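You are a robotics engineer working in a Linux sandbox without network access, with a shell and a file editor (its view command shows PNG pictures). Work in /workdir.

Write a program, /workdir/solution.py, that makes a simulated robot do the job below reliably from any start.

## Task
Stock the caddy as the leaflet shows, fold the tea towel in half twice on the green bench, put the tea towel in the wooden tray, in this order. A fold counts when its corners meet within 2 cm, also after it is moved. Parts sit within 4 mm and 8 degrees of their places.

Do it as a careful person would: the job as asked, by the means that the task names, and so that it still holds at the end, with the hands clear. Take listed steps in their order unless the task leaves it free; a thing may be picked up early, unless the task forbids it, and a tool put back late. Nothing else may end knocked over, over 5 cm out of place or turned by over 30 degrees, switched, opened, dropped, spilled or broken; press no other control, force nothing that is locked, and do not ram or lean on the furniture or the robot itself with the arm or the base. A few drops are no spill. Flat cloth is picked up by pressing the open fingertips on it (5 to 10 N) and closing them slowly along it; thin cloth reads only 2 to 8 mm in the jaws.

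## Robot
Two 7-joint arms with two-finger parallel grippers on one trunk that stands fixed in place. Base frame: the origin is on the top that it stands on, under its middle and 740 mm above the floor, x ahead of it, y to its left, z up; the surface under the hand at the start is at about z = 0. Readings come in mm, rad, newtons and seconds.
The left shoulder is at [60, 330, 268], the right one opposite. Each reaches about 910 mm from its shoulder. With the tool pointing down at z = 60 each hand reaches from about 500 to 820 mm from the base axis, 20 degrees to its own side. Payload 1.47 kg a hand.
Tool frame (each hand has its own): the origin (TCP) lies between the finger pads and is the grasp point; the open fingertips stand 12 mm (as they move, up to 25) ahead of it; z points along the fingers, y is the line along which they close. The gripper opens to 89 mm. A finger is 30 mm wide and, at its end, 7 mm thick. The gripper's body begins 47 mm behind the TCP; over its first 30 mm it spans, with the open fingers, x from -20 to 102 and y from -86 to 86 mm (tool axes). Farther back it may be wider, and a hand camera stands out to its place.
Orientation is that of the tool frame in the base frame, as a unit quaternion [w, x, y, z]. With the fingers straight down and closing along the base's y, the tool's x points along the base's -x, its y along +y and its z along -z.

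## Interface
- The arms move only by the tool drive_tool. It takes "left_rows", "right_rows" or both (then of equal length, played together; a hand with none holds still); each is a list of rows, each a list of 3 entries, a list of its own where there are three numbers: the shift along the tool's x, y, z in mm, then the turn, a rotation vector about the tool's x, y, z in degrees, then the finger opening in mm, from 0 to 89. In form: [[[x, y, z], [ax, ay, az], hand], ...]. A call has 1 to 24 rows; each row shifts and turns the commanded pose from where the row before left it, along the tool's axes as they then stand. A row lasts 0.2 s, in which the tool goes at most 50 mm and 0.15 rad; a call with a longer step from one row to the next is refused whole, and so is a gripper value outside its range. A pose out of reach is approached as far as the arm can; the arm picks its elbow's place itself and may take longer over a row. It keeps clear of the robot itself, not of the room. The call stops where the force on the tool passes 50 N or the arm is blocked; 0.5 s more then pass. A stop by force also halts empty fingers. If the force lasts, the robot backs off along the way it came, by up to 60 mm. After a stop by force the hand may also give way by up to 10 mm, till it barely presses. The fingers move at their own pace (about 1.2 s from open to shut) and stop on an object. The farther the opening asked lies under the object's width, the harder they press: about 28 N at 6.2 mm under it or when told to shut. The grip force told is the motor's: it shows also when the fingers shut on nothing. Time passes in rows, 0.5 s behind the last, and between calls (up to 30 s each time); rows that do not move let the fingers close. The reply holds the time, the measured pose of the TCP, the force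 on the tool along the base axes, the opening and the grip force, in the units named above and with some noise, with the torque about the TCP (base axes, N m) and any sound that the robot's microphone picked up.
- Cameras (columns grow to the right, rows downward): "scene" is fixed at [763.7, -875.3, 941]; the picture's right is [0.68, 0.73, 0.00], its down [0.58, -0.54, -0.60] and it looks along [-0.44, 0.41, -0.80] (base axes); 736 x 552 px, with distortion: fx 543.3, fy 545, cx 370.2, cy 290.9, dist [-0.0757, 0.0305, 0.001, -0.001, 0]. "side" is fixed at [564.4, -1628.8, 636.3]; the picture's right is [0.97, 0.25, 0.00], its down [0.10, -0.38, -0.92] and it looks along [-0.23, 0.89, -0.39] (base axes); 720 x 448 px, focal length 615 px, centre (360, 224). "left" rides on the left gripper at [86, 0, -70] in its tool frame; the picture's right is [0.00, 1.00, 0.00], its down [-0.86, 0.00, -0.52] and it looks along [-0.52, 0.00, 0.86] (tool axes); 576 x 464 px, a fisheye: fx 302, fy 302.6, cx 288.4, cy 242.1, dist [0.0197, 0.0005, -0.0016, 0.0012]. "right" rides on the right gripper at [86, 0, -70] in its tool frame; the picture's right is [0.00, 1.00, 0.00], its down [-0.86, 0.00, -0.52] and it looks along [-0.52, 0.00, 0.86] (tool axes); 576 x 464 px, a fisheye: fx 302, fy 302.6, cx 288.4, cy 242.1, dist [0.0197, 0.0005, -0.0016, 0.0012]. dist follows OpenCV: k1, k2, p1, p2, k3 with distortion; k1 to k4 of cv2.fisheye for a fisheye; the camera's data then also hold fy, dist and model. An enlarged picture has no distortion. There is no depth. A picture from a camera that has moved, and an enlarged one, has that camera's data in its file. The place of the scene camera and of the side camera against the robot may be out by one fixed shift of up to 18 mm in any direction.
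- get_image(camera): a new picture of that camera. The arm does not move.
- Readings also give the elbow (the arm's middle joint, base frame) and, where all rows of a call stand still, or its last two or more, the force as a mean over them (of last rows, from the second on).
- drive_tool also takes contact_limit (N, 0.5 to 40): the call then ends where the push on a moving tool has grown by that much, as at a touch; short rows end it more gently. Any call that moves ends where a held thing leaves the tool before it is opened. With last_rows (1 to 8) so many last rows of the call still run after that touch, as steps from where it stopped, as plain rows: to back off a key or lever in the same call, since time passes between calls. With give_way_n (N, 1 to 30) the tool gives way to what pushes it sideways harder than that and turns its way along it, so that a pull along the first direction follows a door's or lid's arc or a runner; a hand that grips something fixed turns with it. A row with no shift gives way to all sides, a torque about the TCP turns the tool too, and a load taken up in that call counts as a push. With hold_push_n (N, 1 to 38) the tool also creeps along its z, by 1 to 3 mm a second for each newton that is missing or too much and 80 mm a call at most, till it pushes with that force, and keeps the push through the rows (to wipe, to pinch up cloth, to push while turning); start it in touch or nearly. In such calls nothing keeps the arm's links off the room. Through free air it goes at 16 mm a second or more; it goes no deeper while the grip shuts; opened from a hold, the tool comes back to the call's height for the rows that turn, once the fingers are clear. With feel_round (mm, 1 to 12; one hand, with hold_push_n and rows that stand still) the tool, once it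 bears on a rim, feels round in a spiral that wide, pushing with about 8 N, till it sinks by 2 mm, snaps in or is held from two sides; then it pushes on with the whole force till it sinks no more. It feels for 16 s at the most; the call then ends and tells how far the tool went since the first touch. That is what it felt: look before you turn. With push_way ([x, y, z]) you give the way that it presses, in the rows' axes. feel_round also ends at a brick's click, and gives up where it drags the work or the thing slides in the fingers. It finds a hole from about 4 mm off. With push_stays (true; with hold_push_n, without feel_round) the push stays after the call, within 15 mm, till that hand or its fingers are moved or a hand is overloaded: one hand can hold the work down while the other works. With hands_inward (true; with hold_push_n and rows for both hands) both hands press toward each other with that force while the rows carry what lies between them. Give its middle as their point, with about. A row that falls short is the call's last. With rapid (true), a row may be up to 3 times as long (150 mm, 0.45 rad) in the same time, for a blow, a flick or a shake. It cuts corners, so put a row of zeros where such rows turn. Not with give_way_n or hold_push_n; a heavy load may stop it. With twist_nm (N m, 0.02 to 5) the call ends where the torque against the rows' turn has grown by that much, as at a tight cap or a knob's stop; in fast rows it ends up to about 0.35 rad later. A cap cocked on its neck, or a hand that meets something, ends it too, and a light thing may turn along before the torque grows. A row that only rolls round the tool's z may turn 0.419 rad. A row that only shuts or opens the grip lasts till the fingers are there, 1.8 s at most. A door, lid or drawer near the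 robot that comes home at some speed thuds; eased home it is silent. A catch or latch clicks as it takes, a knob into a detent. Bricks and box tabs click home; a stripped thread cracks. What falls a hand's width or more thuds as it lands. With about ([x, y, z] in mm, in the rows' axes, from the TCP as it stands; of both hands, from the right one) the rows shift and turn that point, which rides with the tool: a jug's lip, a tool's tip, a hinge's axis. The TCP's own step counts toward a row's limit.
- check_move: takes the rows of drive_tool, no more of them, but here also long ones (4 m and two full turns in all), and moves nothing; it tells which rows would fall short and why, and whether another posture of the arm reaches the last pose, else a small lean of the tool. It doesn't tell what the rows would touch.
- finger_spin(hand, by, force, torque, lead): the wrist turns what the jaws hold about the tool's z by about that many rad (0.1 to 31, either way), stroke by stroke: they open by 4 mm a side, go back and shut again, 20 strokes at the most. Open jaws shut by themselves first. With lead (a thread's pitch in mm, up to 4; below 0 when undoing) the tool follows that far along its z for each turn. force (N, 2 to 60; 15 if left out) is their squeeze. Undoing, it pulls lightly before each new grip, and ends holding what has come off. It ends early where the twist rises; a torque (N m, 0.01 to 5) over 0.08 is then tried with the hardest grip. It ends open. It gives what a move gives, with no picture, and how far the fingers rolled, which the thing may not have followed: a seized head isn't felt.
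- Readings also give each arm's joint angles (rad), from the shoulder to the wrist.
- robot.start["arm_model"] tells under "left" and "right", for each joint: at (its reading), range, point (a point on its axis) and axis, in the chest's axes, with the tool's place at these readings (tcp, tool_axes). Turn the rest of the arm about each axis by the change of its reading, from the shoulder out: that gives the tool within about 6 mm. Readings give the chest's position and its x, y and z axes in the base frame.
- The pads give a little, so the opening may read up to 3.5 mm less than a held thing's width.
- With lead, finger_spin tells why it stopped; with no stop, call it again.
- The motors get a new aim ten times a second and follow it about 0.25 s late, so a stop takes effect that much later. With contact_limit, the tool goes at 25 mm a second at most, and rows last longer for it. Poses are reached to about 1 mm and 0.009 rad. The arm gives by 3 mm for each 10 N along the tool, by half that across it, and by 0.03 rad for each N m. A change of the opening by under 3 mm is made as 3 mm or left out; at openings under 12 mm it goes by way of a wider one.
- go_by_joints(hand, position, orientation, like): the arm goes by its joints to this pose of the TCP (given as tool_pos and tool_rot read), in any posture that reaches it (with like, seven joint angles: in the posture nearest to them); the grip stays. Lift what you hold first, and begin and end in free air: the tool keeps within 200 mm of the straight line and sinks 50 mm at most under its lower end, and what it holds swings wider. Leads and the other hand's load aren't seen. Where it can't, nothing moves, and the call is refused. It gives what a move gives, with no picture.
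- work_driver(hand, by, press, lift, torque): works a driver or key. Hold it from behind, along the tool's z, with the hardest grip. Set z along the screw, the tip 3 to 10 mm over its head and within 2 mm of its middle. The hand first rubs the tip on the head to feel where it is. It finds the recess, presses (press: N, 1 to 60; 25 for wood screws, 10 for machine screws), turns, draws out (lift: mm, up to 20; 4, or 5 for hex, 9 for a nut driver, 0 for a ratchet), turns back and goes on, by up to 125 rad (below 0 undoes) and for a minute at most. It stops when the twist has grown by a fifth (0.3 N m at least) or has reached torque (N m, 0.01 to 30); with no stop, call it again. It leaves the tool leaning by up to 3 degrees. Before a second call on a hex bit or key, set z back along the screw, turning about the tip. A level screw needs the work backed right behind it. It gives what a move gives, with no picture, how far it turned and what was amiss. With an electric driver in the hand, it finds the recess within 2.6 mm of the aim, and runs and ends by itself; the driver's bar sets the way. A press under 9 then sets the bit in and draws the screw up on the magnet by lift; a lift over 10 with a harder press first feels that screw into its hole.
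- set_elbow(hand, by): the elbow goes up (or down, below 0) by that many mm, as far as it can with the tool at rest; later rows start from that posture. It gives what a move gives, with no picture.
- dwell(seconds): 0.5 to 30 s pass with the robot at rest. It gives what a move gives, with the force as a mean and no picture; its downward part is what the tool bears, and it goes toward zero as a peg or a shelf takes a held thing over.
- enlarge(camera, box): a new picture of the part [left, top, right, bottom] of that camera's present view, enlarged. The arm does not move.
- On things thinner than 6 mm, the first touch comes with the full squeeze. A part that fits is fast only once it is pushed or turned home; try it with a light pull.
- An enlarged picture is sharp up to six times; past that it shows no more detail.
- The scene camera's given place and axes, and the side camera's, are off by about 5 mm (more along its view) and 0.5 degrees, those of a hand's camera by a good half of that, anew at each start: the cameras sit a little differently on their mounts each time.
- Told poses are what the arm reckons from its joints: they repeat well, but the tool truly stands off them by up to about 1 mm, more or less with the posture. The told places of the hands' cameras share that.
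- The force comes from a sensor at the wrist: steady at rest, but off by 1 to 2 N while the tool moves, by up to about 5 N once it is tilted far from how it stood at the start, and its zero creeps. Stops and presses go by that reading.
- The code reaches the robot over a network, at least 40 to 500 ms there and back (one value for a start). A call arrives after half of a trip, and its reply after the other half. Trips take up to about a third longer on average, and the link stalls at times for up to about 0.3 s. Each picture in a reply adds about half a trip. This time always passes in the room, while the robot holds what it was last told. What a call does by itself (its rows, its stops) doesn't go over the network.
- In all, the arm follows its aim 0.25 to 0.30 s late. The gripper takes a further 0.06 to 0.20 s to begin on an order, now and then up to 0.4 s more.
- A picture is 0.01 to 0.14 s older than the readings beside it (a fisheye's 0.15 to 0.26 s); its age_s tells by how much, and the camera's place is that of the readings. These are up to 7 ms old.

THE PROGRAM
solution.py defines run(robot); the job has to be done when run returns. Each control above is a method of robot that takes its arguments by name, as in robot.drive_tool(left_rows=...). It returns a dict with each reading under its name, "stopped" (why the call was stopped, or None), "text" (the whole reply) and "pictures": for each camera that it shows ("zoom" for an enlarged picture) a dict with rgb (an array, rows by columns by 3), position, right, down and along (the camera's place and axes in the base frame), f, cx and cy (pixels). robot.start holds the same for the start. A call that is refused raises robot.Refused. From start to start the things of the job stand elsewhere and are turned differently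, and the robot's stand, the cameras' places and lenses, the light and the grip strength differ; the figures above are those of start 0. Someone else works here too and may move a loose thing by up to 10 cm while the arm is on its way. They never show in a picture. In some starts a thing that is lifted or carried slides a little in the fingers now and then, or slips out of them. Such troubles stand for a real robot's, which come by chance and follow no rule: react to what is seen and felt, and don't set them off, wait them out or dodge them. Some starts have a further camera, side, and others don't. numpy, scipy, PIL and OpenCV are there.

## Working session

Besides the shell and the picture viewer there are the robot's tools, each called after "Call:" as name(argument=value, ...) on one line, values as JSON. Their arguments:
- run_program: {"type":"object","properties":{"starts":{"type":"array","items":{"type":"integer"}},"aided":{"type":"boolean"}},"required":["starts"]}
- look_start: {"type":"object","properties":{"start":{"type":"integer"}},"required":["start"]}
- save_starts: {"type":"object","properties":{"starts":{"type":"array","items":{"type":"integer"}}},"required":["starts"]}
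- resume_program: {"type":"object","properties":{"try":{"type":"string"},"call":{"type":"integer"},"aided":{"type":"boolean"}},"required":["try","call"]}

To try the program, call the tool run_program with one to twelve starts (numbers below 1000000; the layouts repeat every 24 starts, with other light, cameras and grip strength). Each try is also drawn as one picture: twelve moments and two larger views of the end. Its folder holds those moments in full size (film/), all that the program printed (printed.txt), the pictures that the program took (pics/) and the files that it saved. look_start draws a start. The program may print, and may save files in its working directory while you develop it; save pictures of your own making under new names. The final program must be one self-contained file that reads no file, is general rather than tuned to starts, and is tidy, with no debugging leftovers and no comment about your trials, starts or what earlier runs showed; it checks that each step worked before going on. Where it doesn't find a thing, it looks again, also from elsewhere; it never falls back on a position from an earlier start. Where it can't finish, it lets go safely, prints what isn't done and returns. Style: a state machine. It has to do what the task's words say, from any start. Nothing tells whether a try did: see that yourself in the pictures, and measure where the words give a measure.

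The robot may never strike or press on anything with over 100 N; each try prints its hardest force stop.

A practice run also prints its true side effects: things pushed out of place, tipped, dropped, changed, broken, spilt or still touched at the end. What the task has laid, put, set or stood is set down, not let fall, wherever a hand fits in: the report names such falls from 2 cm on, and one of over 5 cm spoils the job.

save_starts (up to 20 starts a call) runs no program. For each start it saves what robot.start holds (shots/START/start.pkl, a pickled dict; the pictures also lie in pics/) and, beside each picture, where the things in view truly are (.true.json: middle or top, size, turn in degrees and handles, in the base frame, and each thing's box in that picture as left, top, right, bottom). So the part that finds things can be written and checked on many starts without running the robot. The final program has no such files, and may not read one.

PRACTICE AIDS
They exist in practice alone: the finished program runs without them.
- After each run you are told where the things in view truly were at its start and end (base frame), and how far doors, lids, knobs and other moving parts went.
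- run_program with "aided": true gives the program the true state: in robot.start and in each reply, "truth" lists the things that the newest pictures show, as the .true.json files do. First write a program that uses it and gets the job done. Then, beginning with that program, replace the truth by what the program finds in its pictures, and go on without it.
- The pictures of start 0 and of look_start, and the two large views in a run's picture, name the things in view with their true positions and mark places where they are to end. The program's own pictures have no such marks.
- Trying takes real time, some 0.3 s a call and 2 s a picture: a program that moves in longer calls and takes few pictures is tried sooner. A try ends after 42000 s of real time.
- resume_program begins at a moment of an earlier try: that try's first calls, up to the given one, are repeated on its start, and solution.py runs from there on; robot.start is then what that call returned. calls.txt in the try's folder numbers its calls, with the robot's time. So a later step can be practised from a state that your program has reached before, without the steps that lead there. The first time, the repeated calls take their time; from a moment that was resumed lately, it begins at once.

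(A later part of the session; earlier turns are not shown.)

```bash
cd /workdir && cat src/p3_plan.py src/p4_move.py src/p5_pic.py
```

```text
# ------------------------------------------------------------------------------------ planning

ELBOW_BACK_LIMIT = -90.0        # the walls behind the bench and to its left
ELBOW_LEFT_LIMIT = 400.0
LEAST_ROOM = 6.0                # between the hand and other things
AMPLE_ROOM = 18.0
APPROACH = 70.0                 # how far above a grasp the hand stops to look
CARRY_HEIGHT = 60.0
HOVER = 12.0                    # how far above the caddy's top a part stops to be lined up


class Kinematics:
    """One arm's joints, to foresee the postures that it takes along a way."""

    def __init__(self, start, hand):
        model, chest = start["arm_model"][hand], vec(*start["chest position"])
        self.rest, self.range = np.array(model["at"]), np.array(model["range"])
        self.points, self.axes = np.array(model["point"]) + chest, unit(np.array(model["axis"]))
        self.tool = Pose(np.array(model["tcp"]) + chest, np.array(model["tool_axes"]).T)

    def forward(self, joints):
        """The tool's pose, and a point and the axis of each joint."""
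        turned, shifted, points, axes = np.eye(3), np.zeros(3), [], []
        for point, axis, angle in zip(self.points, self.axes, joints - self.rest):
            points.append(turned @ point + shifted)
            axes.append(turned @ axis)
            turned = turned @ rotation(axis * angle)
            shifted = points[-1] - turned @ point
        return Pose(turned @ self.tool.p + shifted, turned @ self.tool.R), np.array(points), np.array(axes)

    def solve(self, pose, joints, tries=25):
        """The joints nearest to the given ones that reach the pose and their points, or None."""
        for _ in range(tries):
            tool, points, axes = self.forward(joints)
            error = np.r_[(pose.p - tool.p) / 300, cv2.Rodrigues(pose.R @ tool.R.T)[0].ravel()]
            if np.abs(error).max() < 3e-3:
                return joints, points
            jacobian = np.vstack([np.cross(axes, tool.p - points).T / 300, axes.T])
            error *= min(1.0, 0.2 / length(error))
            change = jacobian.T @ np.linalg.solve(jacobian @ jacobian.T + 1e-3 * np.eye(6), error)
            joints = np.clip(joints + change, *self.range.T)
        return None

    def follow(self, poses, joints, obstacles):
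        """The joints after these poses; None if one is out of reach or the arm meets something."""
        for pose in poses:
            solution = self.solve(pose, joints)
            if solution is None:
                return None
            jump = np.abs(solution[0] - joints).max()
            joints, points = solution
            slack = np.minimum(joints - self.range[:, 0], self.range[:, 1] - joints).min()
            if (slack < 0.06 or jump > 0.5 or joints[3] > 2.9 or joints[5] < 0.2
                    or length(points[5] - points[0]) > 635
                    or points[2:4, 0].min() < ELBOW_BACK_LIMIT or points[2:4, 1].max() > ELBOW_LEFT_LIMIT
                    or points[3:, 2].min() < 100
                    or min(distance_to_line(obstacles, *points[[i, i + 1]]) for i in (3, 4, 5)) < 65):
                return None
        return joints


def distance_to_line(points, start, end):
    way = end - start
    shares = np.clip((points - start) @ way / max(way @ way, 1e-9), 0, 1)
    return np.sqrt(((points - start - shares[:, None] * way) ** 2).sum(1).min(initial=1e9))


def hand_boxes(opening):
    """Boxes round one half of the hand: least and greatest x, y and z in the tool frame."""
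    tip, pad = fingertip(opening), opening / 2
    return np.array([
        [(-15, pad, tip - 10), (15, pad + 7, tip)],             # fingertip
        [(-15, pad, tip - 38), (15, pad + 14, tip - 10)],       # finger
        [(-17, pad, tip - 56), (17, pad + 28, tip - 38)],       # finger joint
        [(-17, 0, -77), (17, 52 + 0.4 * opening, tip - 56)],    # links
        [(-22, 0, -100), (32, 52, -47)],                        # body
        [(-33, 0, -160), (41, 52, -100)],
        [(-54, 0, -130), (-31, 24, -86)],                       # plug
        [(30, 0, -135), (108, 14, -68)],                        # camera
        [(-45, 0, -290), (45, 45, -160)]], float)               # wrist


def clearance(poses, opening, obstacles, load=None):
    """The least distance of the obstacles from the hand, and from its load, at these poses."""
    boxes = hand_boxes(opening)
    middles, halves = boxes.mean(1), (boxes[:, 1] - boxes[:, 0]) / 2
    least = 100.0
    for pose in poses:
        points = pose.inner(obstacles)
        if load is not None:
            least = min(least, distance_to_line(points, load.foot, load.at(load.kind.height)) - load.kind.radius)
        points[:, 1] = np.abs(points[:, 1])
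        points = points[points[:, 1] < 140]
        beyond = np.maximum(np.abs(points[:, None] - middles) - halves, 0)
        least = min(least, np.sqrt((beyond ** 2).sum(2).min(initial=1e9)))
        upward = np.abs(pose.R[2]) * (1, -1, 1)
        lowest = pose.p[2] + middles @ (pose.R[2, 0], upward[1], pose.R[2, 2]) - halves @ np.abs(upward)
        least = min(least, lowest[2:].min())
    return least


def detours(start, end):
    """Ways between two poses, ever higher: arches, and ways straight up, across and down."""
    shares = np.linspace(0, 1, 6)
    for rise, long_way in itertools.product((0, 40, 80, 130, 180), (False, True)):
        inner = blend(start, end, shares, long_way)[1:-1]
        yield [start, *[pose.raised(rise) for pose in inner], end]
        top = max(start.p[2], end.p[2]) + rise
        yield [start, *blend(*[pose.raised(top - pose.p[2]) for pose in (start, end)], shares, long_way), end]


def route(kinematics, joints, start, end, opening, obstacles, load=None):
    """A free way between two poses, as (poses, joints at its end); or None."""
    wanted = min(25.0, 0.8 * clearance([start, end], opening, obstacles, load))
    for corners in detours(start, end):
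        poses = stepped(corners)
        if clearance(poses, opening, obstacles, load) >= wanted:
            reached = kinematics.follow(poses, joints, obstacles)
            if reached is not None:
                return poses, reached
    return None


def jaw_opening(kind):
    """The opening with which the fingers pass down on both sides of a part."""
    return kind.width + 12


def grasps(part):
    """Tool poses that grip the part, each with a small charge for being less handy."""
    kind = part.kind
    if part.lean < 30:
        upright = rotation(swing(UP, part.axis))
        return [(fingertips_at(part.at(kind.grip), upright @ hanging(side), jaw_opening(kind)), abs(side) / 90)
                for side in range(-180, 180, 15)]
    # A lying part is taken aslant, so that the hand comes from above also when the part stands.
    options = []
    along = part.at(min(71.0, 0.9 * kind.height))
    for slant, roll in itertools.product((45, 38, 31, 52), (0, -12, 12, -24, 24)):
        closing = rotation(np.radians(roll) * part.axis) @ unit(np.cross(part.axis, UP))
        upward = np.cross(closing, part.axis)
        z = -np.sin(np.radians(slant)) * part.axis - np.cos(np.radians(slant)) * upward
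        x = -np.cos(np.radians(slant)) * part.axis + np.sin(np.radians(slant)) * upward
        depth = min(13.0, along[2] - 2.0) - (kind.radius + 14) * abs(closing[2]) * 0.6
        axes = np.column_stack([x, np.cross(z, x), z])
        pose = fingertips_at(along - depth * upward + 15 * x, axes, 2 * kind.radius)
        options.append((pose, abs(slant - 45) / 5 + abs(roll) / 3))
    return options


def holding(load, foot, side):
    """The tool pose that stands its load upright on this point, with the camera to one side."""
    axes = rotation(swing(hanging(side) @ load.axis, UP)) @ hanging(side)
    return Pose(foot - axes @ load.foot, axes)


def landings(load, foot, obstacles):
    """Tool poses that stand the load on this point, the best first, each with its merit."""
    options = []
    for side in range(-180, 180, 15):
        pose = holding(load, foot, side)
        room = clearance([pose, pose.raised(30), pose.raised(70), pose.backed(40)], load.kind.width + 8, obstacles)
        if room > LEAST_ROOM:
            options.append((pose, min(room, AMPLE_ROOM) - abs(side) / 90))
    return sorted(options, key=lambda option: -option[1])


def above(landing, load):
    """The pose over a landing from which the load's foot goes down onto it."""
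    return landing.raised(CADDY_TOP + HOVER - load.carried_by(landing).foot[2])


def way_to_land(kinematics, joints, start, load, options, obstacles):
    """The first of these landings that the arm can do, with the way to the pose above it."""
    for landing, _ in options:
        hover = above(landing, load)
        found = route(kinematics, joints, start, hover.raised(20), load.kind.width, obstacles, load)
        if found:
            poses = stepped([hover.raised(20), landing, landing.backed(40), landing.backed(40).raised(100)])
            if kinematics.follow(poses, found[1], obstacles) is not None:
                return landing, found[0]
    return None


def lifted(grasp, load):
    """The pose over a grasp in which the load hangs clear of what stands on the bench."""
    return grasp.raised(max(30.0, CARRY_HEIGHT - load.carried_by(grasp).skin()[:, 2].min()))


def choose_grasp(kinematics, joints, start, choices):
    """The best grasp that the arm can carry through, among choices of (part, foot, obstacles).

    Gives the choice, the grasp and the way to the pose above it, or None.
    """
    options = []
    for choice in choices:
        part, foot, obstacles = choice
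        known = {}
        for grasp, charge in grasps(part):
            room = clearance([grasp, grasp.raised(30), grasp.raised(70)], jaw_opening(part.kind), obstacles)
            if room > LEAST_ROOM:
                load = part.relative_to(grasp)
                slant = round(load.axis[2], 2)
                if slant not in known:
                    known[slant] = landings(load, foot, obstacles)
                if known[slant]:
                    options.append((min(room, AMPLE_ROOM) - charge + known[slant][0][1], choice, grasp, known[slant]))
    for _, choice, grasp, ends in sorted(options, key=lambda option: -option[0])[:24]:
        part, _, obstacles = choice
        load, approach = part.relative_to(grasp), grasp.raised(APPROACH)
        found = route(kinematics, joints, start, approach, jaw_opening(part.kind), obstacles)
        reached = kinematics.follow(stepped([approach, grasp, lifted(grasp, load)]), found[1], obstacles) if found else None
        if reached is not None and way_to_land(kinematics, reached, lifted(grasp, load), load, ends[:6], obstacles):
            return choice, grasp, found[0]
    return None


# -------------------------------------------------------------------------------------- motion

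class Arms:
    """Drives the tools along poses and keeps the latest readings."""

    def __init__(self, robot):
        self.robot, self.reading = robot, robot.start
        self.opening = {hand: min(89.0, self.gap(hand)) for hand in HANDS}

    def pose(self, hand):
        w, x, y, z = self.reading[f"{hand}_tool_rot"]
        return Pose(vec(*self.reading[f"{hand}_tool_pos"]), Rotation.from_quat([x, y, z, w]).as_matrix())

    def joints(self, hand):
        return vec(*self.reading[f"{hand}_joint angles"])

    def gap(self, hand):
        return self.reading[f"{hand}_finger_gap"]

    def force(self, hand):
        return vec(*self.reading[f"{hand}_wrist_force"])

    def play(self, ways, openings=None, **options):
        """Plays poses, one a row, for each hand; tells why the robot stopped early, or None."""
        rows = {}
        for hand, poses in ways.items():
            asked = np.broadcast_to(self.opening[hand] if openings is None else openings, len(poses))
            rows[hand] = [[a.inner(b.p).tolist(), np.degrees(turn_of(a.R.T @ b.R)).tolist(), float(opening)]
                          for a, b, opening in zip([self.pose(hand), *poses], poses, asked)]
        count = len(next(iter(rows.values())))
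        for chunk in np.array_split(np.arange(count), -(-count // 24)):
            self.reading = self.robot.drive_tool(
                **{f"{hand}_rows": rows[hand][chunk[0]:chunk[-1] + 1] for hand in rows}, **options)
            self.opening.update({hand: rows[hand][chunk[-1]][2] for hand in rows})
            if self.reading["stopped"]:
                break
        return self.reading["stopped"]

    def move(self, hand, *poses, step=40.0, opening=None, **options):
        return self.play({hand: stepped([self.pose(hand), *poses], step)}, opening, **options)

    def settle(self, hand, pose, tolerance=0.3):
        """Takes out what is left between the tool and this pose after a move."""
        for _ in range(3):
            here = self.pose(hand)
            if length(pose.p - here.p) < tolerance and length(turn_of(here.R.T @ pose.R)) < 0.004:
                return
            self.move(hand, pose)

    def grip(self, hand, opening):
        """Moves the fingers alone, and tells where they have come to rest."""
        self.play({hand: [self.pose(hand)] * 2}, opening)
        return self.gap(hand)


# ------------------------------------------------------------------------------------ pictures

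class Picture:
    """A picture with its camera. The correction is the camera's true pose within its told one."""

    def __init__(self, data):
        self.data, self.rgb = data, data["rgb"].astype(np.float32)
        self.camera = Pose(vec(*data["position"]), np.column_stack([data["right"], data["down"], data["along"]]))
        self.focal, self.centre = vec(data["f"], data.get("fy", data["f"])), vec(data["cx"], data["cy"])

    def project(self, points):
        x, y, z = np.moveaxis(self.camera.inner(points), -1, 0)
        model, k = self.data.get("model"), self.data.get("dist")
        if model == "fisheye":
            radius = np.maximum(np.hypot(x, y), 1e-9)
            angle = np.arctan2(radius, z)
            scale = angle * np.polyval([*k[::-1], 1], angle ** 2) / radius
            x, y = x * scale, y * scale
        else:
            x, y = x / np.maximum(z, 1e-3), y / np.maximum(z, 1e-3)
            if model:
                square = np.minimum(x * x + y * y, 2)
                scale = np.polyval([k[4], k[1], k[0], 1], square)
                x, y = (x * scale + 2 * k[2] * x * y + k[3] * (square + 2 * x * x),
                        y * scale + k[2] * (square + 2 * y * y) + 2 * k[3] * x * y)
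        return np.stack([x, y], -1) * self.focal + self.centre
```

```bash
cd /workdir && cat dev/cad2.py dev/data.py dev/truth.py dev/lay.py dev/mock2.py dev/mk2.sh tmp/col.py
```

```text
def log(*a):
    with open('log.txt', 'a') as f: print(*a, file=f)
def proj(pic, P):
    c = (np.atleast_2d(P) - pic['position']) @ np.array([pic['right'], pic['down'], pic['along']]).T
    r = np.hypot(c[:, 0], c[:, 1]); t = np.arctan2(r, c[:, 2]); k = pic['dist']
    s = t*(1+k[0]*t**2+k[1]*t**4+k[2]*t**6+k[3]*t**8)/np.maximum(r, 1e-9)
    return np.c_[pic['f']*c[:, 0]*s+pic['cx'], pic['fy']*c[:, 1]*s+pic['cy']]
def run(robot):
    import pickle
    A = Arms(robot); K = Kinematics(robot.start, 'right'); H = 'right'; rng = np.random.default_rng(int(abs(robot.start['left_tool_pos'][2])*10))
    W = from_truth(robot.start['truth']); caddy = W['caddy']; parts = W['parts']; leaflet = W['leaflet']
    placed = []; free = list(BRUSH_HOLES)[::-1]; shots = []
    def st(tag, goal=None):
        r = A.reading; e = '' if goal is None else 'err %s %.2fdeg' % ((A.pose(H).p-goal.p).round(1).tolist(), np.degrees(length(turn_of(goal.R.T@A.pose(H).R))))
        log(tag, r['clock'], (r['stopped'] or '')[:75], r['right_tool_pos'], e, 'F', r['right_wrist_force'], 'gap', r['right_finger_gap'], r['right_finger_force'], 'q', np.round(r['right_joint angles'], 2).tolist())
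        if 'sound' in r['text'] or 'left the' in r['text'] or 'hear' in r['text']: log('## TEXT', r['text'])
    def look(tag, *sets, **info):
        r = robot.get_image(camera=H); pic = r['pictures'][H]; T = r['truth']['things'] if isinstance(r['truth'], dict) else r['truth']
        rec = dict(tag=tag, truth=T, reading={k: v for k, v in A.reading.items() if k not in ('truth', 'pictures')}, pics=[pic], **info)
        for P in sets:
            uv = proj(pic, P); lo, hi = uv.min(0), uv.max(0); c = (lo+hi)/2; h = min(230, max(48, (hi-lo).max()/2+10))
            c = np.clip(c, h, (576-h, 464-h)); z = robot.enlarge(camera=H, box=[int(c[0]-h), int(c[1]-h), int(c[0]+h), int(c[1]+h)])
            rec['pics'] += list(z.get('pictures', {}).values())
        rec['pics'] = [{k: v for k, v in p.items() if k != 'rgb'} for p in rec['pics']]
        shots.append(rec); pickle.dump(shots, open('shots.pkl', 'wb'))
        return from_truth(T)
    def allobs(skip=None): return np.vstack([caddy_skin(caddy), leaflet_skin(leaflet)]+[p.skin() for p in parts+placed if p is not skip])
    def go(poses, tag, **kw):
        A.play({H: poses+poses[-1:]}, **kw); st(tag, poses[-1])
        if A.reading['stopped'] and 'blocked' in A.reading['stopped']: raise RuntimeError(A.reading['stopped'])
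    def travel(goal, tag='travel', **kw):
        r = route(K, A.joints(H), A.pose(H), goal, A.opening[H], allobs()); assert r, 'no route'
        go(r[0], tag, **kw)
    def update(V):
        nonlocal caddy; changed = False
        if 'caddy' in V and length(V['caddy'].p-caddy.p) > 1.5: log('## CADDY MOVED', V['caddy'].p); caddy = V['caddy']; changed = True
        for n in V['parts']:
            if any(length(n.middle-p.middle) < 4 for p in parts+placed): continue
            cands = [i for i, p in enumerate(parts) if p.kind is n.kind and not any(length(m.middle-p.middle) < 4 for m in V['parts'])]
            log('## MOVED', n.kind.name, n.middle.round(), n.lean, [parts[i].middle.round() for i in cands])
            if cands: parts[cands[0]] = n; changed = True
        return changed
    home = Pose(vec(370, -690, 340), hanging(0, 8, 0))
    A.move('left', Pose(vec(540, 90, 270), hanging(180)))
    travel(Pose(vec(210, -690, 320), hanging(180))); look('view', caddy_skin(caddy))
    travel(Pose(vec(290, -760, 300), hanging(-90))); look('view', caddy_skin(caddy))
    travel(Pose(vec(320, -680, 290), hanging(0, 22, 0))); look('view', caddy_skin(caddy), leaflet_skin(leaflet))
    like = vec(0.42, 0.65, -1.7, 1.6, 0.51, 1.67, -1.28)
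    def gohome():
        travel(home, openings=89)
        if np.abs(A.joints(H)-like).max() > .25:
            A.reading = robot.go_by_joints(hand=H, position=home.p.tolist(), orientation=np.roll(Rotation.from_matrix(home.R).as_quat(), 1).tolist(), like=like.tolist()); st('joints', home)
    todo = [BRUSH]*3+[BEAKER]+list(BOTTLES.values()); tries = 0
    while todo and tries < 11:
        tries += 1; kind = todo[0]
        gohome(); update(look('home'))
        hole = free[0] if kind is BRUSH else BEAKER_HOLE if kind is BEAKER else BOTTLE_HOLES[list(BOTTLES.values()).index(kind)]
        r = choose_grasp(K, A.joints(H), A.pose(H), [(p, seated(kind, caddy, hole).foot, allobs(p)) for p in parts if p.kind is kind])
        if r is None: log('## NO PLAN', kind.name); todo.pop(0); continue
        (part, foot, obs), g, way = r; load = part.relative_to(g); log('##', kind.name)
        info = dict(kind=kind.name, foot=part.foot, axis=part.axis, lfoot=load.foot, laxis=load.axis, hole=HOLES.index(hole))
        go(way, 'pre', openings=jaw_opening(kind))
        if update(look('pre', part.skin(), **info)): continue
        A.move(H, g.raised(30), step=20); A.move(H, g, step=5, contact_limit=8); st('down', g)
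        A.grip(H, kind.width-7); st('## grip', g)
        if abs(A.gap(H)-kind.width) > 3: A.grip(H, jaw_opening(kind)); A.move(H, g.raised(70)); update(look('missed')); continue
        go(stepped([A.pose(H), lifted(g, load)], 15), 'lift'); look('held', load.carried_by(A.pose(H)).skin(), **info)
        put, way = way_to_land(K, A.joints(H), A.pose(H), load, landings(load, foot, obs), obs)
        go(way+stepped([way[-1], above(put, load)], 10), 'hover')
        m = mouth_of(caddy, hole); box = m+np.array([[1, 1, 0], [-1, 1, 0], [1, -1, 0], [-1, -1, 0], [0, 0, 0]])*(hole.radius+4)+np.outer([0, 0, 0, 0, 30], UP)
        V = look('hover', box, **info); want = load.carried_by(A.pose(H))
        log('   truly held', [(p.middle-want.middle).round(1).tolist() for p in V['parts'] if p.kind is kind and length(p.middle-want.middle) < 40])
        if abs(A.gap(H)-kind.width) > 3:
            log('## LOST'); A.move(H, A.pose(H).raised(60)); travel(home, openings=89); look('lost'); robot.get_image(camera='scene'); return
        d = heading(rng.uniform(0, 360)); ladder = [3.2] if rng.random() < .4 else [3.0, 2.3, 1.6, 0.9, 0]
        for off in ladder:
            h = above(put, load).moved(off*d); A.move(H, h.raised(-7)); A.move(H, h.raised(-HOVER-9), step=3, contact_limit=4)
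            deep = CADDY_TOP-load.carried_by(A.pose(H)).foot[2]; e = (A.pose(H).p-put.p)[:2]
            st('## try off %.1f (%.1f, %s) depth %.1f' % (off, length(e), (e@np.array([heading(angle_of(put.R@vec(1,0,-1)))[:2], heading(angle_of(put.R@vec(1,0,-1))+90)[:2]]).T).round(1), deep))
            if deep > 5: break
        if deep <= 5:
            A.play({H: [A.pose(H)]*3}, hold_push_n=9, feel_round=4, push_way=(A.pose(H).R.T@-UP).tolist()); st('## feel', put); log('## ', A.reading['text'][:300].replace('\n', ' '))
        A.move(H, A.pose(H).raised(-40), step=4, contact_limit=6); st('## seat %.1f' % load.carried_by(A.pose(H)).foot[2], put)
        A.grip(H, kind.width+8); here = A.pose(H); go(stepped([here, here.backed(40), here.backed(40).raised(90)], 20), 'away')
        parts = [p for p in parts if p is not part]; placed.append(seated(kind, caddy, hole)); todo.pop(0)
        if kind is BRUSH: free.remove(hole)
    travel(home, openings=89); look('home'); robot.get_image(camera='scene')
import pickle, glob, os, json, numpy as np
from PIL import Image
def records(run):
    """records of shots.pkl with the pictures' rgb attached"""
    R = pickle.load(open(run+'/shots.pkl','rb'))
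    files = [f for f in sorted(glob.glob(run+'/pics/*.png')) if not os.path.basename(f).startswith('000') and ('right' in os.path.basename(f) or 'zoom' in f)]
    i = 0
    for r in R:
        for p in r['pics']:
            j = json.load(open(files[i].replace('.png','.json'))); assert np.allclose(j['position'], p['position']) and abs(j['f']-p['f']) < .1, files[i]
            p['file'] = files[i]; i += 1
    return R
def rgb(p):
    if 'rgb' not in p: p['rgb'] = np.array(Image.open(p['file']).convert('RGB'))
    return p
RUNS = {int(r.split('start')[1]): r for r in glob.glob('/workdir/runs/018_*')}
def from_truth(T):
    W = dict(parts=[])
    for t in (T['things'] if isinstance(T, dict) else T):
        n = t['name']
        if n == 'paint caddy': W['caddy'] = level_pose(*t['centre'][:2], t['yaw'])
        elif n == 'leaflet': W['leaflet'] = level_pose(*(vec(*t['centre'])+96.5*heading(t['yaw']-90))[:2], t['yaw'])
        elif 'bottle' in n or 'beaker' in n or n == 'stubby brush':
            kind = BRUSH if 'brush' in n else BEAKER if 'beaker' in n else BOTTLES[n.split()[0]]
            a = heading(t['yaw']+90) if t['tilt'] > 60 else UP
            W['parts'].append(Part(kind, vec(*t['centre'])-a*kind.height/2, a))
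    return W
import json, pickle, numpy as np
def things(k):
    out=[]
    for cam in ('scene','right','side'):
        try: T=json.load(open(f'/workdir/shots/{k}/pics/000_{cam}.true.json'))
        except FileNotFoundError: continue
        for t in (T['things'] if isinstance(T,dict) else T):
            if not any(t['name']==o['name'] and t.get('centre')==o.get('centre') for o in out): out.append(t)
    return out
def start(k): return pickle.load(open(f'/workdir/shots/{k}/start.pkl','rb'))
def src(*names):
    return ''.join(open(f'/workdir/src/{n}.py').read() for n in names)
"""kinematic mock on the Kinematics class of solution.py: python3 dev/mock2.py start"""
import sys, os, json; sys.path.insert(0,'/workdir/dev')
from lay import *
os.chdir('/workdir/tmp'); open('log.txt','w')
exec(open('/workdir/solution.py').read())
class Mock:
    class Refused(Exception): pass
    def __init__(s, k):
        s.start = start(k); s.start['truth'] = things(k); s.start['text'] = ''; s.st = dict(s.start); s.t = 0; s.n = 0
        s.K = {h: Kinematics(s.start, h) for h in HANDS}; s.q = {h: vec(*s.start[h+'_joint angles']) for h in HANDS}
        s.P = {h: s.K[h].forward(s.q[h])[0] for h in HANDS}
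    def reply(s):
        for h in HANDS:
            s.st[h+'_tool_pos'] = s.P[h].p.round(1).tolist(); s.st[h+'_tool_rot'] = np.roll(Rotation.from_matrix(s.P[h].R).as_quat(),1).round(4).tolist(); s.st[h+'_joint angles'] = s.q[h].round(3).tolist()
            s.st[h+'_elbow'] = s.K[h].forward(s.q[h])[1][3].round().tolist()
        s.st['stopped'] = None; s.st['clock'] = round(s.t,1); return dict(s.st)
    def go_by_joints(s, hand, position, orientation, like=None):
        s.P[hand] = Pose(vec(*position), Rotation.from_quat(np.roll(orientation,-1)).as_matrix()); s.q[hand] = s.K[hand].solve(s.P[hand], vec(*like), 100)[0]; return s.reply()
    def drive_tool(s, left_rows=None, right_rows=None, **kw):
        s.n += 1
        for h, rows in (('left', left_rows), ('right', right_rows)):
            for d, a, g in rows or []:
                assert length(d) <= 50 and length(np.radians(a)) <= .15
                s.P[h] = Pose(s.P[h].outer(d), s.P[h].R@rotation(np.radians(a))); s.st[h+'_finger_gap'] = {5:12,18:25,43:50}.get(g,g)
                r = s.K[h].solve(s.P[h], s.q[h])
                if r is None: print('unreachable', s.n, s.P[h].p.round())
                else: s.q[h] = r[0]
                s.t += .2
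        if VERB: print(s.n, s.P['right'].p.round(), s.q['right'].round(2), s.K['right'].forward(s.q['right'])[1][2:6].round().tolist())
        return s.reply()
    def get_image(s, camera): return dict(pictures={camera: s.start['pictures'][camera]}, truth=s.start['truth'])
    def enlarge(s, **k): return {}
VERB = len(sys.argv) > 2
run(Mock(int(sys.argv[1])))
#!/bin/bash
# mk2.sh files...  (src parts + dev files)
cd /workdir; cat src/p*.py > solution.py; for f in "$@"; do cat dev/$f >> solution.py; done
import sys; sys.path.insert(0,'/workdir/dev')
from lay import *; from data import *
exec(src('p0_head','p1_geom','p2_things','p3_plan','p5_pic')); exec(open('/workdir/dev/truth.py').read())
import collections
S=collections.defaultdict(list); B=[]
def samp(P,pts):
    uv=P.project(pts).round().astype(int); h,w=P.rgb.shape[:2]; ok=(uv>=0).all(1)&(uv[:,0]<w)&(uv[:,1]<h); uv=uv[ok]
    return cv2.GaussianBlur(P.rgb,(0,0),.7)[uv[:,1],uv[:,0]]
for k in sorted(RUNS):
    R=records(RUNS[k]); W=from_truth(things(k))
    for n,r in enumerate(R):
        if not (n<4 or r['tag'] in('pre',)): continue
        P=Picture(rgb(r['pics'][0])); l=np.log(P.rgb+8); a=l[...,0]-l[...,1]; b=l[...,2]-l[...,1]
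        g=(a<-.12)&(b<-.08)&(l[...,1]>3.5); bench=np.median(P.rgb[g],0); B.append((k,r['tag'],*bench))
        parts=W['parts'] if n<4 else [Part(BRUSH if r['kind']=='brush' else BEAKER if r['kind']=='beaker' else BOTTLES[r['kind'].split()[0]],r['foot'],r['axis'])]
        if n>=4 and (r['kind']=='beaker' and k==15): continue
        def add(name,pts):
            c=samp(P,pts)
            if len(c): S[name].append(np.c_[c,np.tile(bench,(len(c),1))])
        for p in parts:
            v=P.camera.p-p.middle; u=unit(v-(v@p.axis)*p.axis); w=np.cross(p.axis,u)
            if angle_between(v,p.axis)<15: continue
            for s0,s1,rad,col in p.kind.bands:
                if col is None: continue
                m=min(9,(s1-s0)*.4); ss,an=grid(np.linspace(s0+m,s1-m,5),np.linspace(-.6,.6,5)*(.3 if p.kind is BRUSH else 1)).T
                add(col if col!='wood' else 'bristle',p.at(ss)+rad*(np.outer(np.cos(an),u)+np.outer(np.sin(an),w)))
        if n<4:
            c=W['caddy']; add('wood',c.outer(np.c_[grid(np.linspace(-110,110,15),[12,50]),np.full(30,45)])); add('hole',np.array([mouth_of(c,h)+d for h in HOLES[:4] for d in ([5,0,0],[-5,0,0],[0,5,0],[0,-5,0])]))
            add('green',np.c_[grid(np.linspace(200,500,12),[-930,-900,-500]),np.zeros(36)]); add('towel',np.c_[grid(np.linspace(180,420,30),[-460,-420]),np.zeros(60)])
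for b in B:
    if b[1]=='home': print(b[0],np.round(b[2:]),np.log(np.array(b[2:])/b[3]).round(2))
pickle.dump({k:np.vstack(v) for k,v in S.items()},open('/workdir/tmp/col.pkl','wb'))
from PIL import Image, ImageDraw
im=Image.new('RGB',(1400,700),'white'); d=ImageDraw.Draw(im)
C=dict(yellow='gold',bristle='tan',blue='blue',purple='purple',orange='orange',black='black',white='gray',wood='brown',hole='cyan',green='green',towel='red')
for name,v in S.items():
    v=np.vstack(v); l=np.log(v[:,:3]+8); lb=np.log(v[:,3:]+8); a=l[:,0]-l[:,1]-(lb[:,0]-lb[:,1])-.33; b=l[:,2]-l[:,1]-(lb[:,2]-lb[:,1])-.27; L=l.max(1)-lb[:,1]
    for x,y,z in zip(a,b,L): d.point((350+x*220,300-y*170),fill=C[name]); d.point((1050+x*220,200-z*200),fill=C[name])
    print(name,len(v),*[np.percentile(x,[5,25,50,75,95]).round(2) for x in (a,b,L)])
im.save('/workdir/tmp/a.png')
```

```bash
cd /workdir && cat dev/base2.py dev/exp6.py dev/exp7.py; ls runs | tr '\n' ' '
```

```text
import numpy as np, cv2
from scipy.spatial.transform import Rotation as Rot
BOTH = ('left', 'right')
def V(*a): return np.array(a, float)
def quat_to_mat(q): return Rot.from_quat([q[1], q[2], q[3], q[0]]).as_matrix()
def down(yaw=0.0): return Rot.from_euler('z', yaw, degrees=True).as_matrix() @ np.diag([-1., 1., -1.])
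def lean(az, t): return Rot.from_rotvec(np.radians(t)*np.array([-np.sin(np.radians(az)), np.cos(np.radians(az)), 0])).as_matrix()
def dirv(a): return V(np.cos(np.radians(a)), np.sin(np.radians(a)), 0)
def ext(g): return np.sqrt(55**2-(g/2-8.2)**2)-30
def tip(p, R, g): return (V(*p)-R[:, 2]*ext(g), R, g)
def log(*a):
    with open('log.txt', 'a') as f: print(*a, file=f)
def project(pic, P):
    P = np.atleast_2d(np.array(P, float)) - np.array(pic['position'])
    c = P @ np.array([pic['right'], pic['down'], pic['along']]).T
    fy = pic.get('fy', pic['f']); m = pic.get('model')
    if m == 'fisheye':
        r = np.hypot(c[:, 0], c[:, 1]); t = np.arctan2(r, c[:, 2]); k = pic['dist']
        s = t*(1+k[0]*t**2+k[1]*t**4+k[2]*t**6+k[3]*t**8)/np.maximum(r, 1e-9)
        x, y = c[:, 0]*s, c[:, 1]*s
    else:
        x, y = c[:, 0]/c[:, 2], c[:, 1]/c[:, 2]
        if m == 'radial':
            k1, k2, p1, p2, k3 = pic['dist']; r2 = x*x+y*y; g = 1+k1*r2+k2*r2**2+k3*r2**3
            x, y = x*g+2*p1*x*y+p2*(r2+2*x*x), y*g+p1*(r2+2*y*y)+2*p2*x*y
    return np.c_[pic['f']*x+pic['cx'], fy*y+pic['cy']]
class B:
    def __init__(s, robot):
        s.r = robot; s.last = robot.start
        s.gap = {h: min(89., robot.start[h+'_finger_gap']) for h in BOTH}
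        s.pics = {}
    def pose(s, h): return V(*s.last[h+'_tool_pos']), quat_to_mat(s.last[h+'_tool_rot'])
    def go(s, ways, step=40., ang=0.13, gstep=99, tag='', start=None, **kw):
        """ways: list of {hand: (p,R,gap)}"""
        hs = list(ways[0]); cur = {h: start[h] if start else (*s.pose(h), s.gap[h]) for h in hs}; rows = {h: [] for h in hs}
        for w in ways:
            n = int(max([1]+[np.ceil(max(np.linalg.norm(w[h][0]-cur[h][0])/step, Rot.from_matrix(cur[h][1].T@w[h][1]).magnitude()/ang, abs(w[h][2]-cur[h][2])/gstep)) for h in hs]))
            for h in hs:
                p0, R0, g0 = cur[h]; p1, R1, g1 = w[h]; rv = Rot.from_matrix(R0.T@R1).as_rotvec()
                for i in range(n):
                    Ri = R0 @ Rot.from_rotvec(rv*i/n).as_matrix()
                    rows[h].append([(Ri.T@(p1-p0)/n).tolist(), np.degrees(rv/n).tolist(), float(g0+(g1-g0)*(i+1)/n if gstep < 99 else g1)])
                cur[h] = w[h]; s.gap[h] = g1
        N = len(rows[hs[0]]); k = int(np.ceil(N/np.ceil(N/24)))
        for i in range(0, N, k):
            s.last = s.r.drive_tool(**{h+'_rows': rows[h][i:i+k] for h in hs}, **kw)
            if s.last['stopped']: break
        r = s.last
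        log(tag, r['clock'], r['stopped'], *[f"{h[0]}: err {(s.pose(h)[0]-cur[h][0]).round(1).tolist()} {np.degrees(Rot.from_matrix(s.pose(h)[1].T@cur[h][1]).magnitude()):.1f}deg F{r[h+'_wrist_force']} gap {r[h+'_finger_gap']}({r[h+'_finger_force']})" for h in hs])
        log('      ', *[f"{h[0]} {r[h+'_tool_pos']} q{r[h+'_joint angles']}" for h in hs])
        if r['stopped'] and 'blocked' in r['stopped']: raise RuntimeError(r['stopped'])
        return r
    def elbow(s, h, by=150):
        s.last = s.r.set_elbow(hand=h, by=by); log('elbow', s.last['clock'], s.last['stopped'], s.last[h+'_joint angles'], s.last[h+'_tool_pos'])
    def shift(s, d, hs=BOTH, gap=None, **kw):
        return s.go([{h: (s.pose(h)[0]+V(*d), s.pose(h)[1], s.gap[h] if gap is None else gap) for h in hs}], **kw)
    def zoom(s, cam, P, half):
        if cam not in s.pics: s.pics[cam] = s.r.start.get('pictures', {}).get(cam) or s.r.get_image(camera=cam)['pictures'][cam]
        pic = s.pics[cam]; u, v = project(pic, P)[0]; h, w = pic['rgb'].shape[:2]; hv = half*h/w
        u = np.clip(u, half, w-half); v = np.clip(v, hv, h-hv)
        return s.r.enlarge(camera=cam, box=[int(u-half), int(v-hv), int(u+half), int(v+hv)])
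    def corners(s, tag, r=None):
        r = r or s.r.get_image(camera='scene')
        for t in r['truth']['things'] if isinstance(r['truth'], dict) else r['truth']:
            if t['name'] == 'tea towel':
                c = np.array(t['own_corners']); d = np.linalg.norm(c[:, None]-c[None], axis=2)
                log('##', tag, c.astype(int).tolist(), 'd01 %.0f d23 %.0f max %.0f' % (d[0, 1], d[2, 3], d.max()), 'top', t['top_z'], 'open', t['lies_open'], 'mid', t['centre'])
                return c
IDS = {(384.7, -72.2, 345.2): 0, (459.4, -56.3, 230.6): 1, (454.8, -86.5, 271.0): 2, (455.0, -85.5, 288.8): 3, (462.4, -22.4, 311.7): 4, (462.9, -5.9, 307.7): 5, (387.0, -60.1, 293.4): 6, (390.0, -34.9, 312.4): 7, (462.8, -18.5, 276.0): 8, (461.7, -29.6, 340.3): 9, (388.5, -48.7, 296.2): 10, (463.3, -8.0, 352.5): 11, (454.8, -85.1, 288.8): 12, (461.8, -26.7, 299.6): 13, (454.3, -89.9, 270.9): 14, (389.9, -36.6, 279.3): 15, (458.0, -69.3, 231.5): 16, (389.5, -41.6, 303.5): 17, (491.8, -80.0, 231.0): 18, (462.8, -6.6, 269.2): 19, (518.0, -4.3, 277.6): 20, (462.8, -7.0, 345.6): 21, (388.4, -52.2, 322.3): 22, (389.7, -41.6, 280.7): 23, (456.2, -79.1, 282.1): 24, (389.3, -44.1, 312.6): 25, (506.5, -12.8, 284.2): 26, (389.1, -43.9, 308.2): 27}
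def start_id(robot):
    p = np.array(robot.start["left_tool_pos"])
    return IDS[min(IDS, key=lambda k: np.abs(p-k).sum())]
DRY = False
UP = 14 if DRY else 0
HALF = 135
def W(c, a, z, g, tl=0, tr=0):
    n = dirv(a+90); c = V(c[0], c[1], z+UP)
    return {'left': tip(c+HALF*n, lean(a+180, tl)@down(a+270), g), 'right': tip(c-HALF*n, lean(a+180, tr)@down(a+270), g)}
def push(n): return {} if DRY else dict(hold_push_n=n)
def joints(b, h, p, R, like):
    b.last = b.r.go_by_joints(hand=h, position=p.tolist(), orientation=np.roll(Rot.from_matrix(R).as_quat(), 1).tolist(), like=like)
    log('## joints', b.last['clock'], b.last['stopped'], b.last[h+'_joint angles'], b.last[h+'_tool_pos'])
def fold1(b, x):
    g = 50; C0 = (306.5, -303); a0 = -1.0
    b.go([{'right': (V(300,-650,300), down(60), g), 'left': (V(460,-80,250), down(60), g)}, {'right': (V(340,-550,220), down(180), g), 'left': (V(400,-120,200), down(180), g)}, W((340,-303),a0,110,g)], tag='over')
    joints(b, 'right', *W((340,-303),a0,110,g)['right'][:2], [0.42,-0.6,-0.8,2.78,-0.55,0.93,-1.48])
    b.go([W(C0,a0,40,g), W(C0,a0,10,g)], tag='over')
    b.go([W(C0,a0,1,g)], step=5, tag='touch')
    b.go([W(C0,a0,1,g)]*3+[W(C0,a0,1,q) for q in np.linspace(g,0,9)[1:]]+[W(C0,a0,1,0)]*2, start=W(C0,a0,1,g), **push(8), tag='## pinch1')
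    b.shift((0,0,14), step=7)
    y0 = -243
    b.go([W((315,-303),a0,55,0), W((360,-298),-2,105,0), W((430,-275),-16,133,0), W((470,-230),-34,133,0,4,0), W((480,-185),-52,133,0,10,8), W((455,-150),-70,133,0,16,18), W((395,-170),-86,133,0,22,26), W((x,y0-5),-90,131,0,22,28)], step=22, ang=.08, tag='hang')
    b.go([W((x,y0),-90,122,0,22,28), W((x,y0+62),-90,70,0,20,22), W((x,y0+120),-90,12,0,16,16)], step=12, tag='laid')
    b.go([W((x,y0+120),-90,12,24,16,16)], gstep=8)
    b.go([W((x,y0+138),-90,70,24,16,16), W((x+60,y0+130),-90,110,24,8,8)])
    b.go([{'left': (V(520,230,220), down(190), 24)}])
def face(x, y, z, g, T):
    """(x, z): the outer fingertip"""
    u = V(np.cos(np.radians(T)), 0, -np.sin(np.radians(T)))
    return {'right': tip(V(x, y, z+2*UP)-u*g/2, lean(0, T)@down(90), g)}
def look(b, tag):
    return b.corners(tag, b.r.get_image(camera='right'))
def grasp(b, xo, y, T, G, tag):
    b.go([face(xo+16,y,110,G,10), face(xo+16,y,50,G,T)], tag='edge'); look(b, tag+'0')
    b.go([face(xo+8,y,-30,G,T)], step=25)
    b.go([face(xo-22,y,-30,G,T)], step=7)
    b.go([face(xo-20,y,-10,G,T), face(xo-20,y,6,G,T)], step=6); b.r.get_image(camera='right')
    b.go([face(xo-20,y,6,G*f,T) for f in np.linspace(1,0,8)[1:]]+[face(xo-20,y,6,0,T)]*2, tag='## '+tag)
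    look(b, tag); b.zoom('side', (xo-25,y,10), 40)
def fold2(b, c, v):
    xo = c[:2,0].mean(); y = c[:2,1].mean()+68; T = v['T']
    grasp(b, xo, y, T, 72, 'gripA')
    b.go([face(xo+15,y,35,0,30), face(610,y,75,0,14), face(650,y,98,0,5)], step=16, tag='pull')
    c = b.corners('pulled', b.zoom('side', (520,y,40), 90))
    if DRY: c = V([660,-240,120],[660,-240,120],[350,-240,0],[350,-240,0])
    xp = 650+max(0, 364-c[2:,0].mean())
    b.go([face(xp,y,98,0,5)], step=10)
    c2 = look(b, 'pulled2')
    if not DRY: c = c2
    xB = c[2:,0].mean(); y2 = y+c[2:,1].mean()-c[:2,1].mean(); xl = xB+v['d']; Z = v['Z']; E = v['E']
    b.go([face(615,y,Z-18,0,0), face(545,y,Z,0,-6), face(480,y2,Z-25,0,-10)], step=18, tag='top')
    b.corners('top', b.zoom('side', (480,y,60), 75)); b.r.get_image(camera='right')
    b.go([face(xl+v['m'],y2,75,0,E), face(xl+10,y2,30,0,E), face(xl,y2,12,0,E)], step=12, tag='laid2')
    b.corners('laid2', b.zoom('side', (450,y,25), 60)); b.r.get_image(camera='right')
    R = lean(0,E)@down(90); p = face(xl,y2,12,0,E)['right'][0]-2*R[:,2]*0
    b.go([{'right': (p, R, 16)}], gstep=8)
    b.go([{'right': (p-R[:,2]*40+V(-8,0,0), R, 16)}], step=10)
    b.go([face(440,y2,130,60,0)])
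def transfer(b, c, v):
    xo = c[:,0].mean()+177; y = c[:,1].mean()+68
    grasp(b, xo, y, v['T'], 82, 'gripF')
    b.go([face(xo-30,y,50,0,30), face(470,y,125,0,15), face(420,y,180,0,5), face(390,y+20,200,0,0)], step=18, tag='lifted')
    b.go([face(300,-20,200,0,8), face(240,10,190,0,15)], step=20, tag='## hang')
    b.corners('hang', b.zoom('side', (240,10,110), 75)); b.r.get_image(camera='right')
    x0 = v['x0']
    b.go([face(x0,10,162,0,18), face(x0+78,10,95,0,22), face(385,10,22,0,22)], step=12, tag='in')
    b.corners('in', b.zoom('scene', (320,10,20), 60))
    p, R, _ = face(385,10,22,0,22)['right']
    b.go([{'right': (p, R, 22)}], gstep=8)
    b.go([{'right': (p-R[:,2]*45+V(5,0,0), R, 22)}], step=10)
    b.go([face(400,10,200,22,0)])
    b.corners('tray', b.zoom('scene', (320,10,20), 60)); b.r.get_image(camera='right')
def run(robot):
    b = B(robot)
    D = dict(T=42, d=26, Z=165, E=-15, x0=232, x=362, m=36)
    v = dict(D, **{2: {}, 8: dict(Z=150, m=48), 14: dict(x0=222, x=356), 4: dict(Z=178, m=22)}[start_id(robot)]); log('## variant', v)
    fold1(b, v['x'])
    c = b.corners('fold1', b.zoom('side', (354,-180,0), 110))
    if DRY: c = V([545,-240,0],[545,-240,0],[182,-240,0],[182,-240,0])
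    fold2(b, c, v)
    c = b.corners('fold2', b.zoom('side', (450,-200,0), 55)); b.r.get_image(camera='right')
    if DRY: c = V(*[[364,-240,0]]*4)
    if np.ptp(c[:,:2], axis=0).max() < 45: transfer(b, c, v)
def grasp(b, xo, y, T, G, tag, zc=12):
    xt = max(xo-21, 526)
    b.go([face(xo+16,y,110,G,10), face(xo+16,y,50,G,T), face(xo+8,y,-22,G,T)], step=30, tag='edge')
    b.go([face(xt,y,-24,G,T), face(xt,y,-8,G,T), face(xt,y,zc,G,T)], step=7)
    b.go([face(xt,y,zc,G*f,T) for f in np.linspace(1,0,8)[1:]]+[face(xt,y,zc,0,T)]*2, tag='## '+tag)
    b.corners(tag, b.zoom('side', (xo-25,y,10), 40))
def transfer(b, c, v):
    xo = c[:,0].mean()+177; y = c[:,1].mean()+v['off']; yt = 10-68+v['off']
    grasp(b, xo, y, 42, 82, 'gripF')
    b.go([face(xo-30,y,55,0,30), face(470,y,125,0,15), face(420,y,180,0,5), face(390,y+20,200,0,0), face(300,yt-30,200,0,8), face(235,yt,195,0,12)], step=20, tag='## hang')
    b.corners('hang', b.zoom('side', (240,10,110), 75))
    x0 = v['x0']; T = v['T']; xe, ze = v['end']
    b.go([face(x0,yt,170,0,14), face(x0+70,yt,112,0,22), face(xe-25,yt,ze+15,0,T), face(xe,yt,ze,0,T)], step=12, tag='## in')
    b.corners('in', b.zoom('scene', (320,10,20), 60))
    p, R, _ = face(xe,yt,ze,0,T)['right']
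    b.go([{'right': (p, R, 22)}], gstep=8)
    b.go([{'right': (p-R[:,2]*45+V(5,0,0), R, 22)}], step=10)
    b.go([face(400,10,200,22,0)])
    b.corners('tray', b.zoom('scene', (320,10,20), 60))
def run(robot):
    b = B(robot); v = VARIANT; log('## variant', v)
    c = b.corners('fold2')
    if DRY: c = V(*[[364,-240,0]]*4)
    transfer(b, c, v)
003_start0 004_start0 005_start2 006_start2 006_start3 006_start4 006_start5 007_start14 008_start14 008_start15 008_start16 008_start2 008_start4 008_start8 009_start0 009_start1 009_start12 009_start13 009_start14 009_start16 009_start18 009_start2 009_start4 009_start6 009_start7 009_start8 010_start2 011_start2 012_start13 012_start14 012_start2 012_start4 012_start5 012_start8 013_start14 013_start2 013_start4 013_start8 014_start8 015_start8 016_start3 016_start9 017_start3 017_start9 018_start1 018_start10 018_start13 018_start15 018_start16 018_start19 018_start20 018_start4 018_start5 018_start6 018_start7 018_start9 
```

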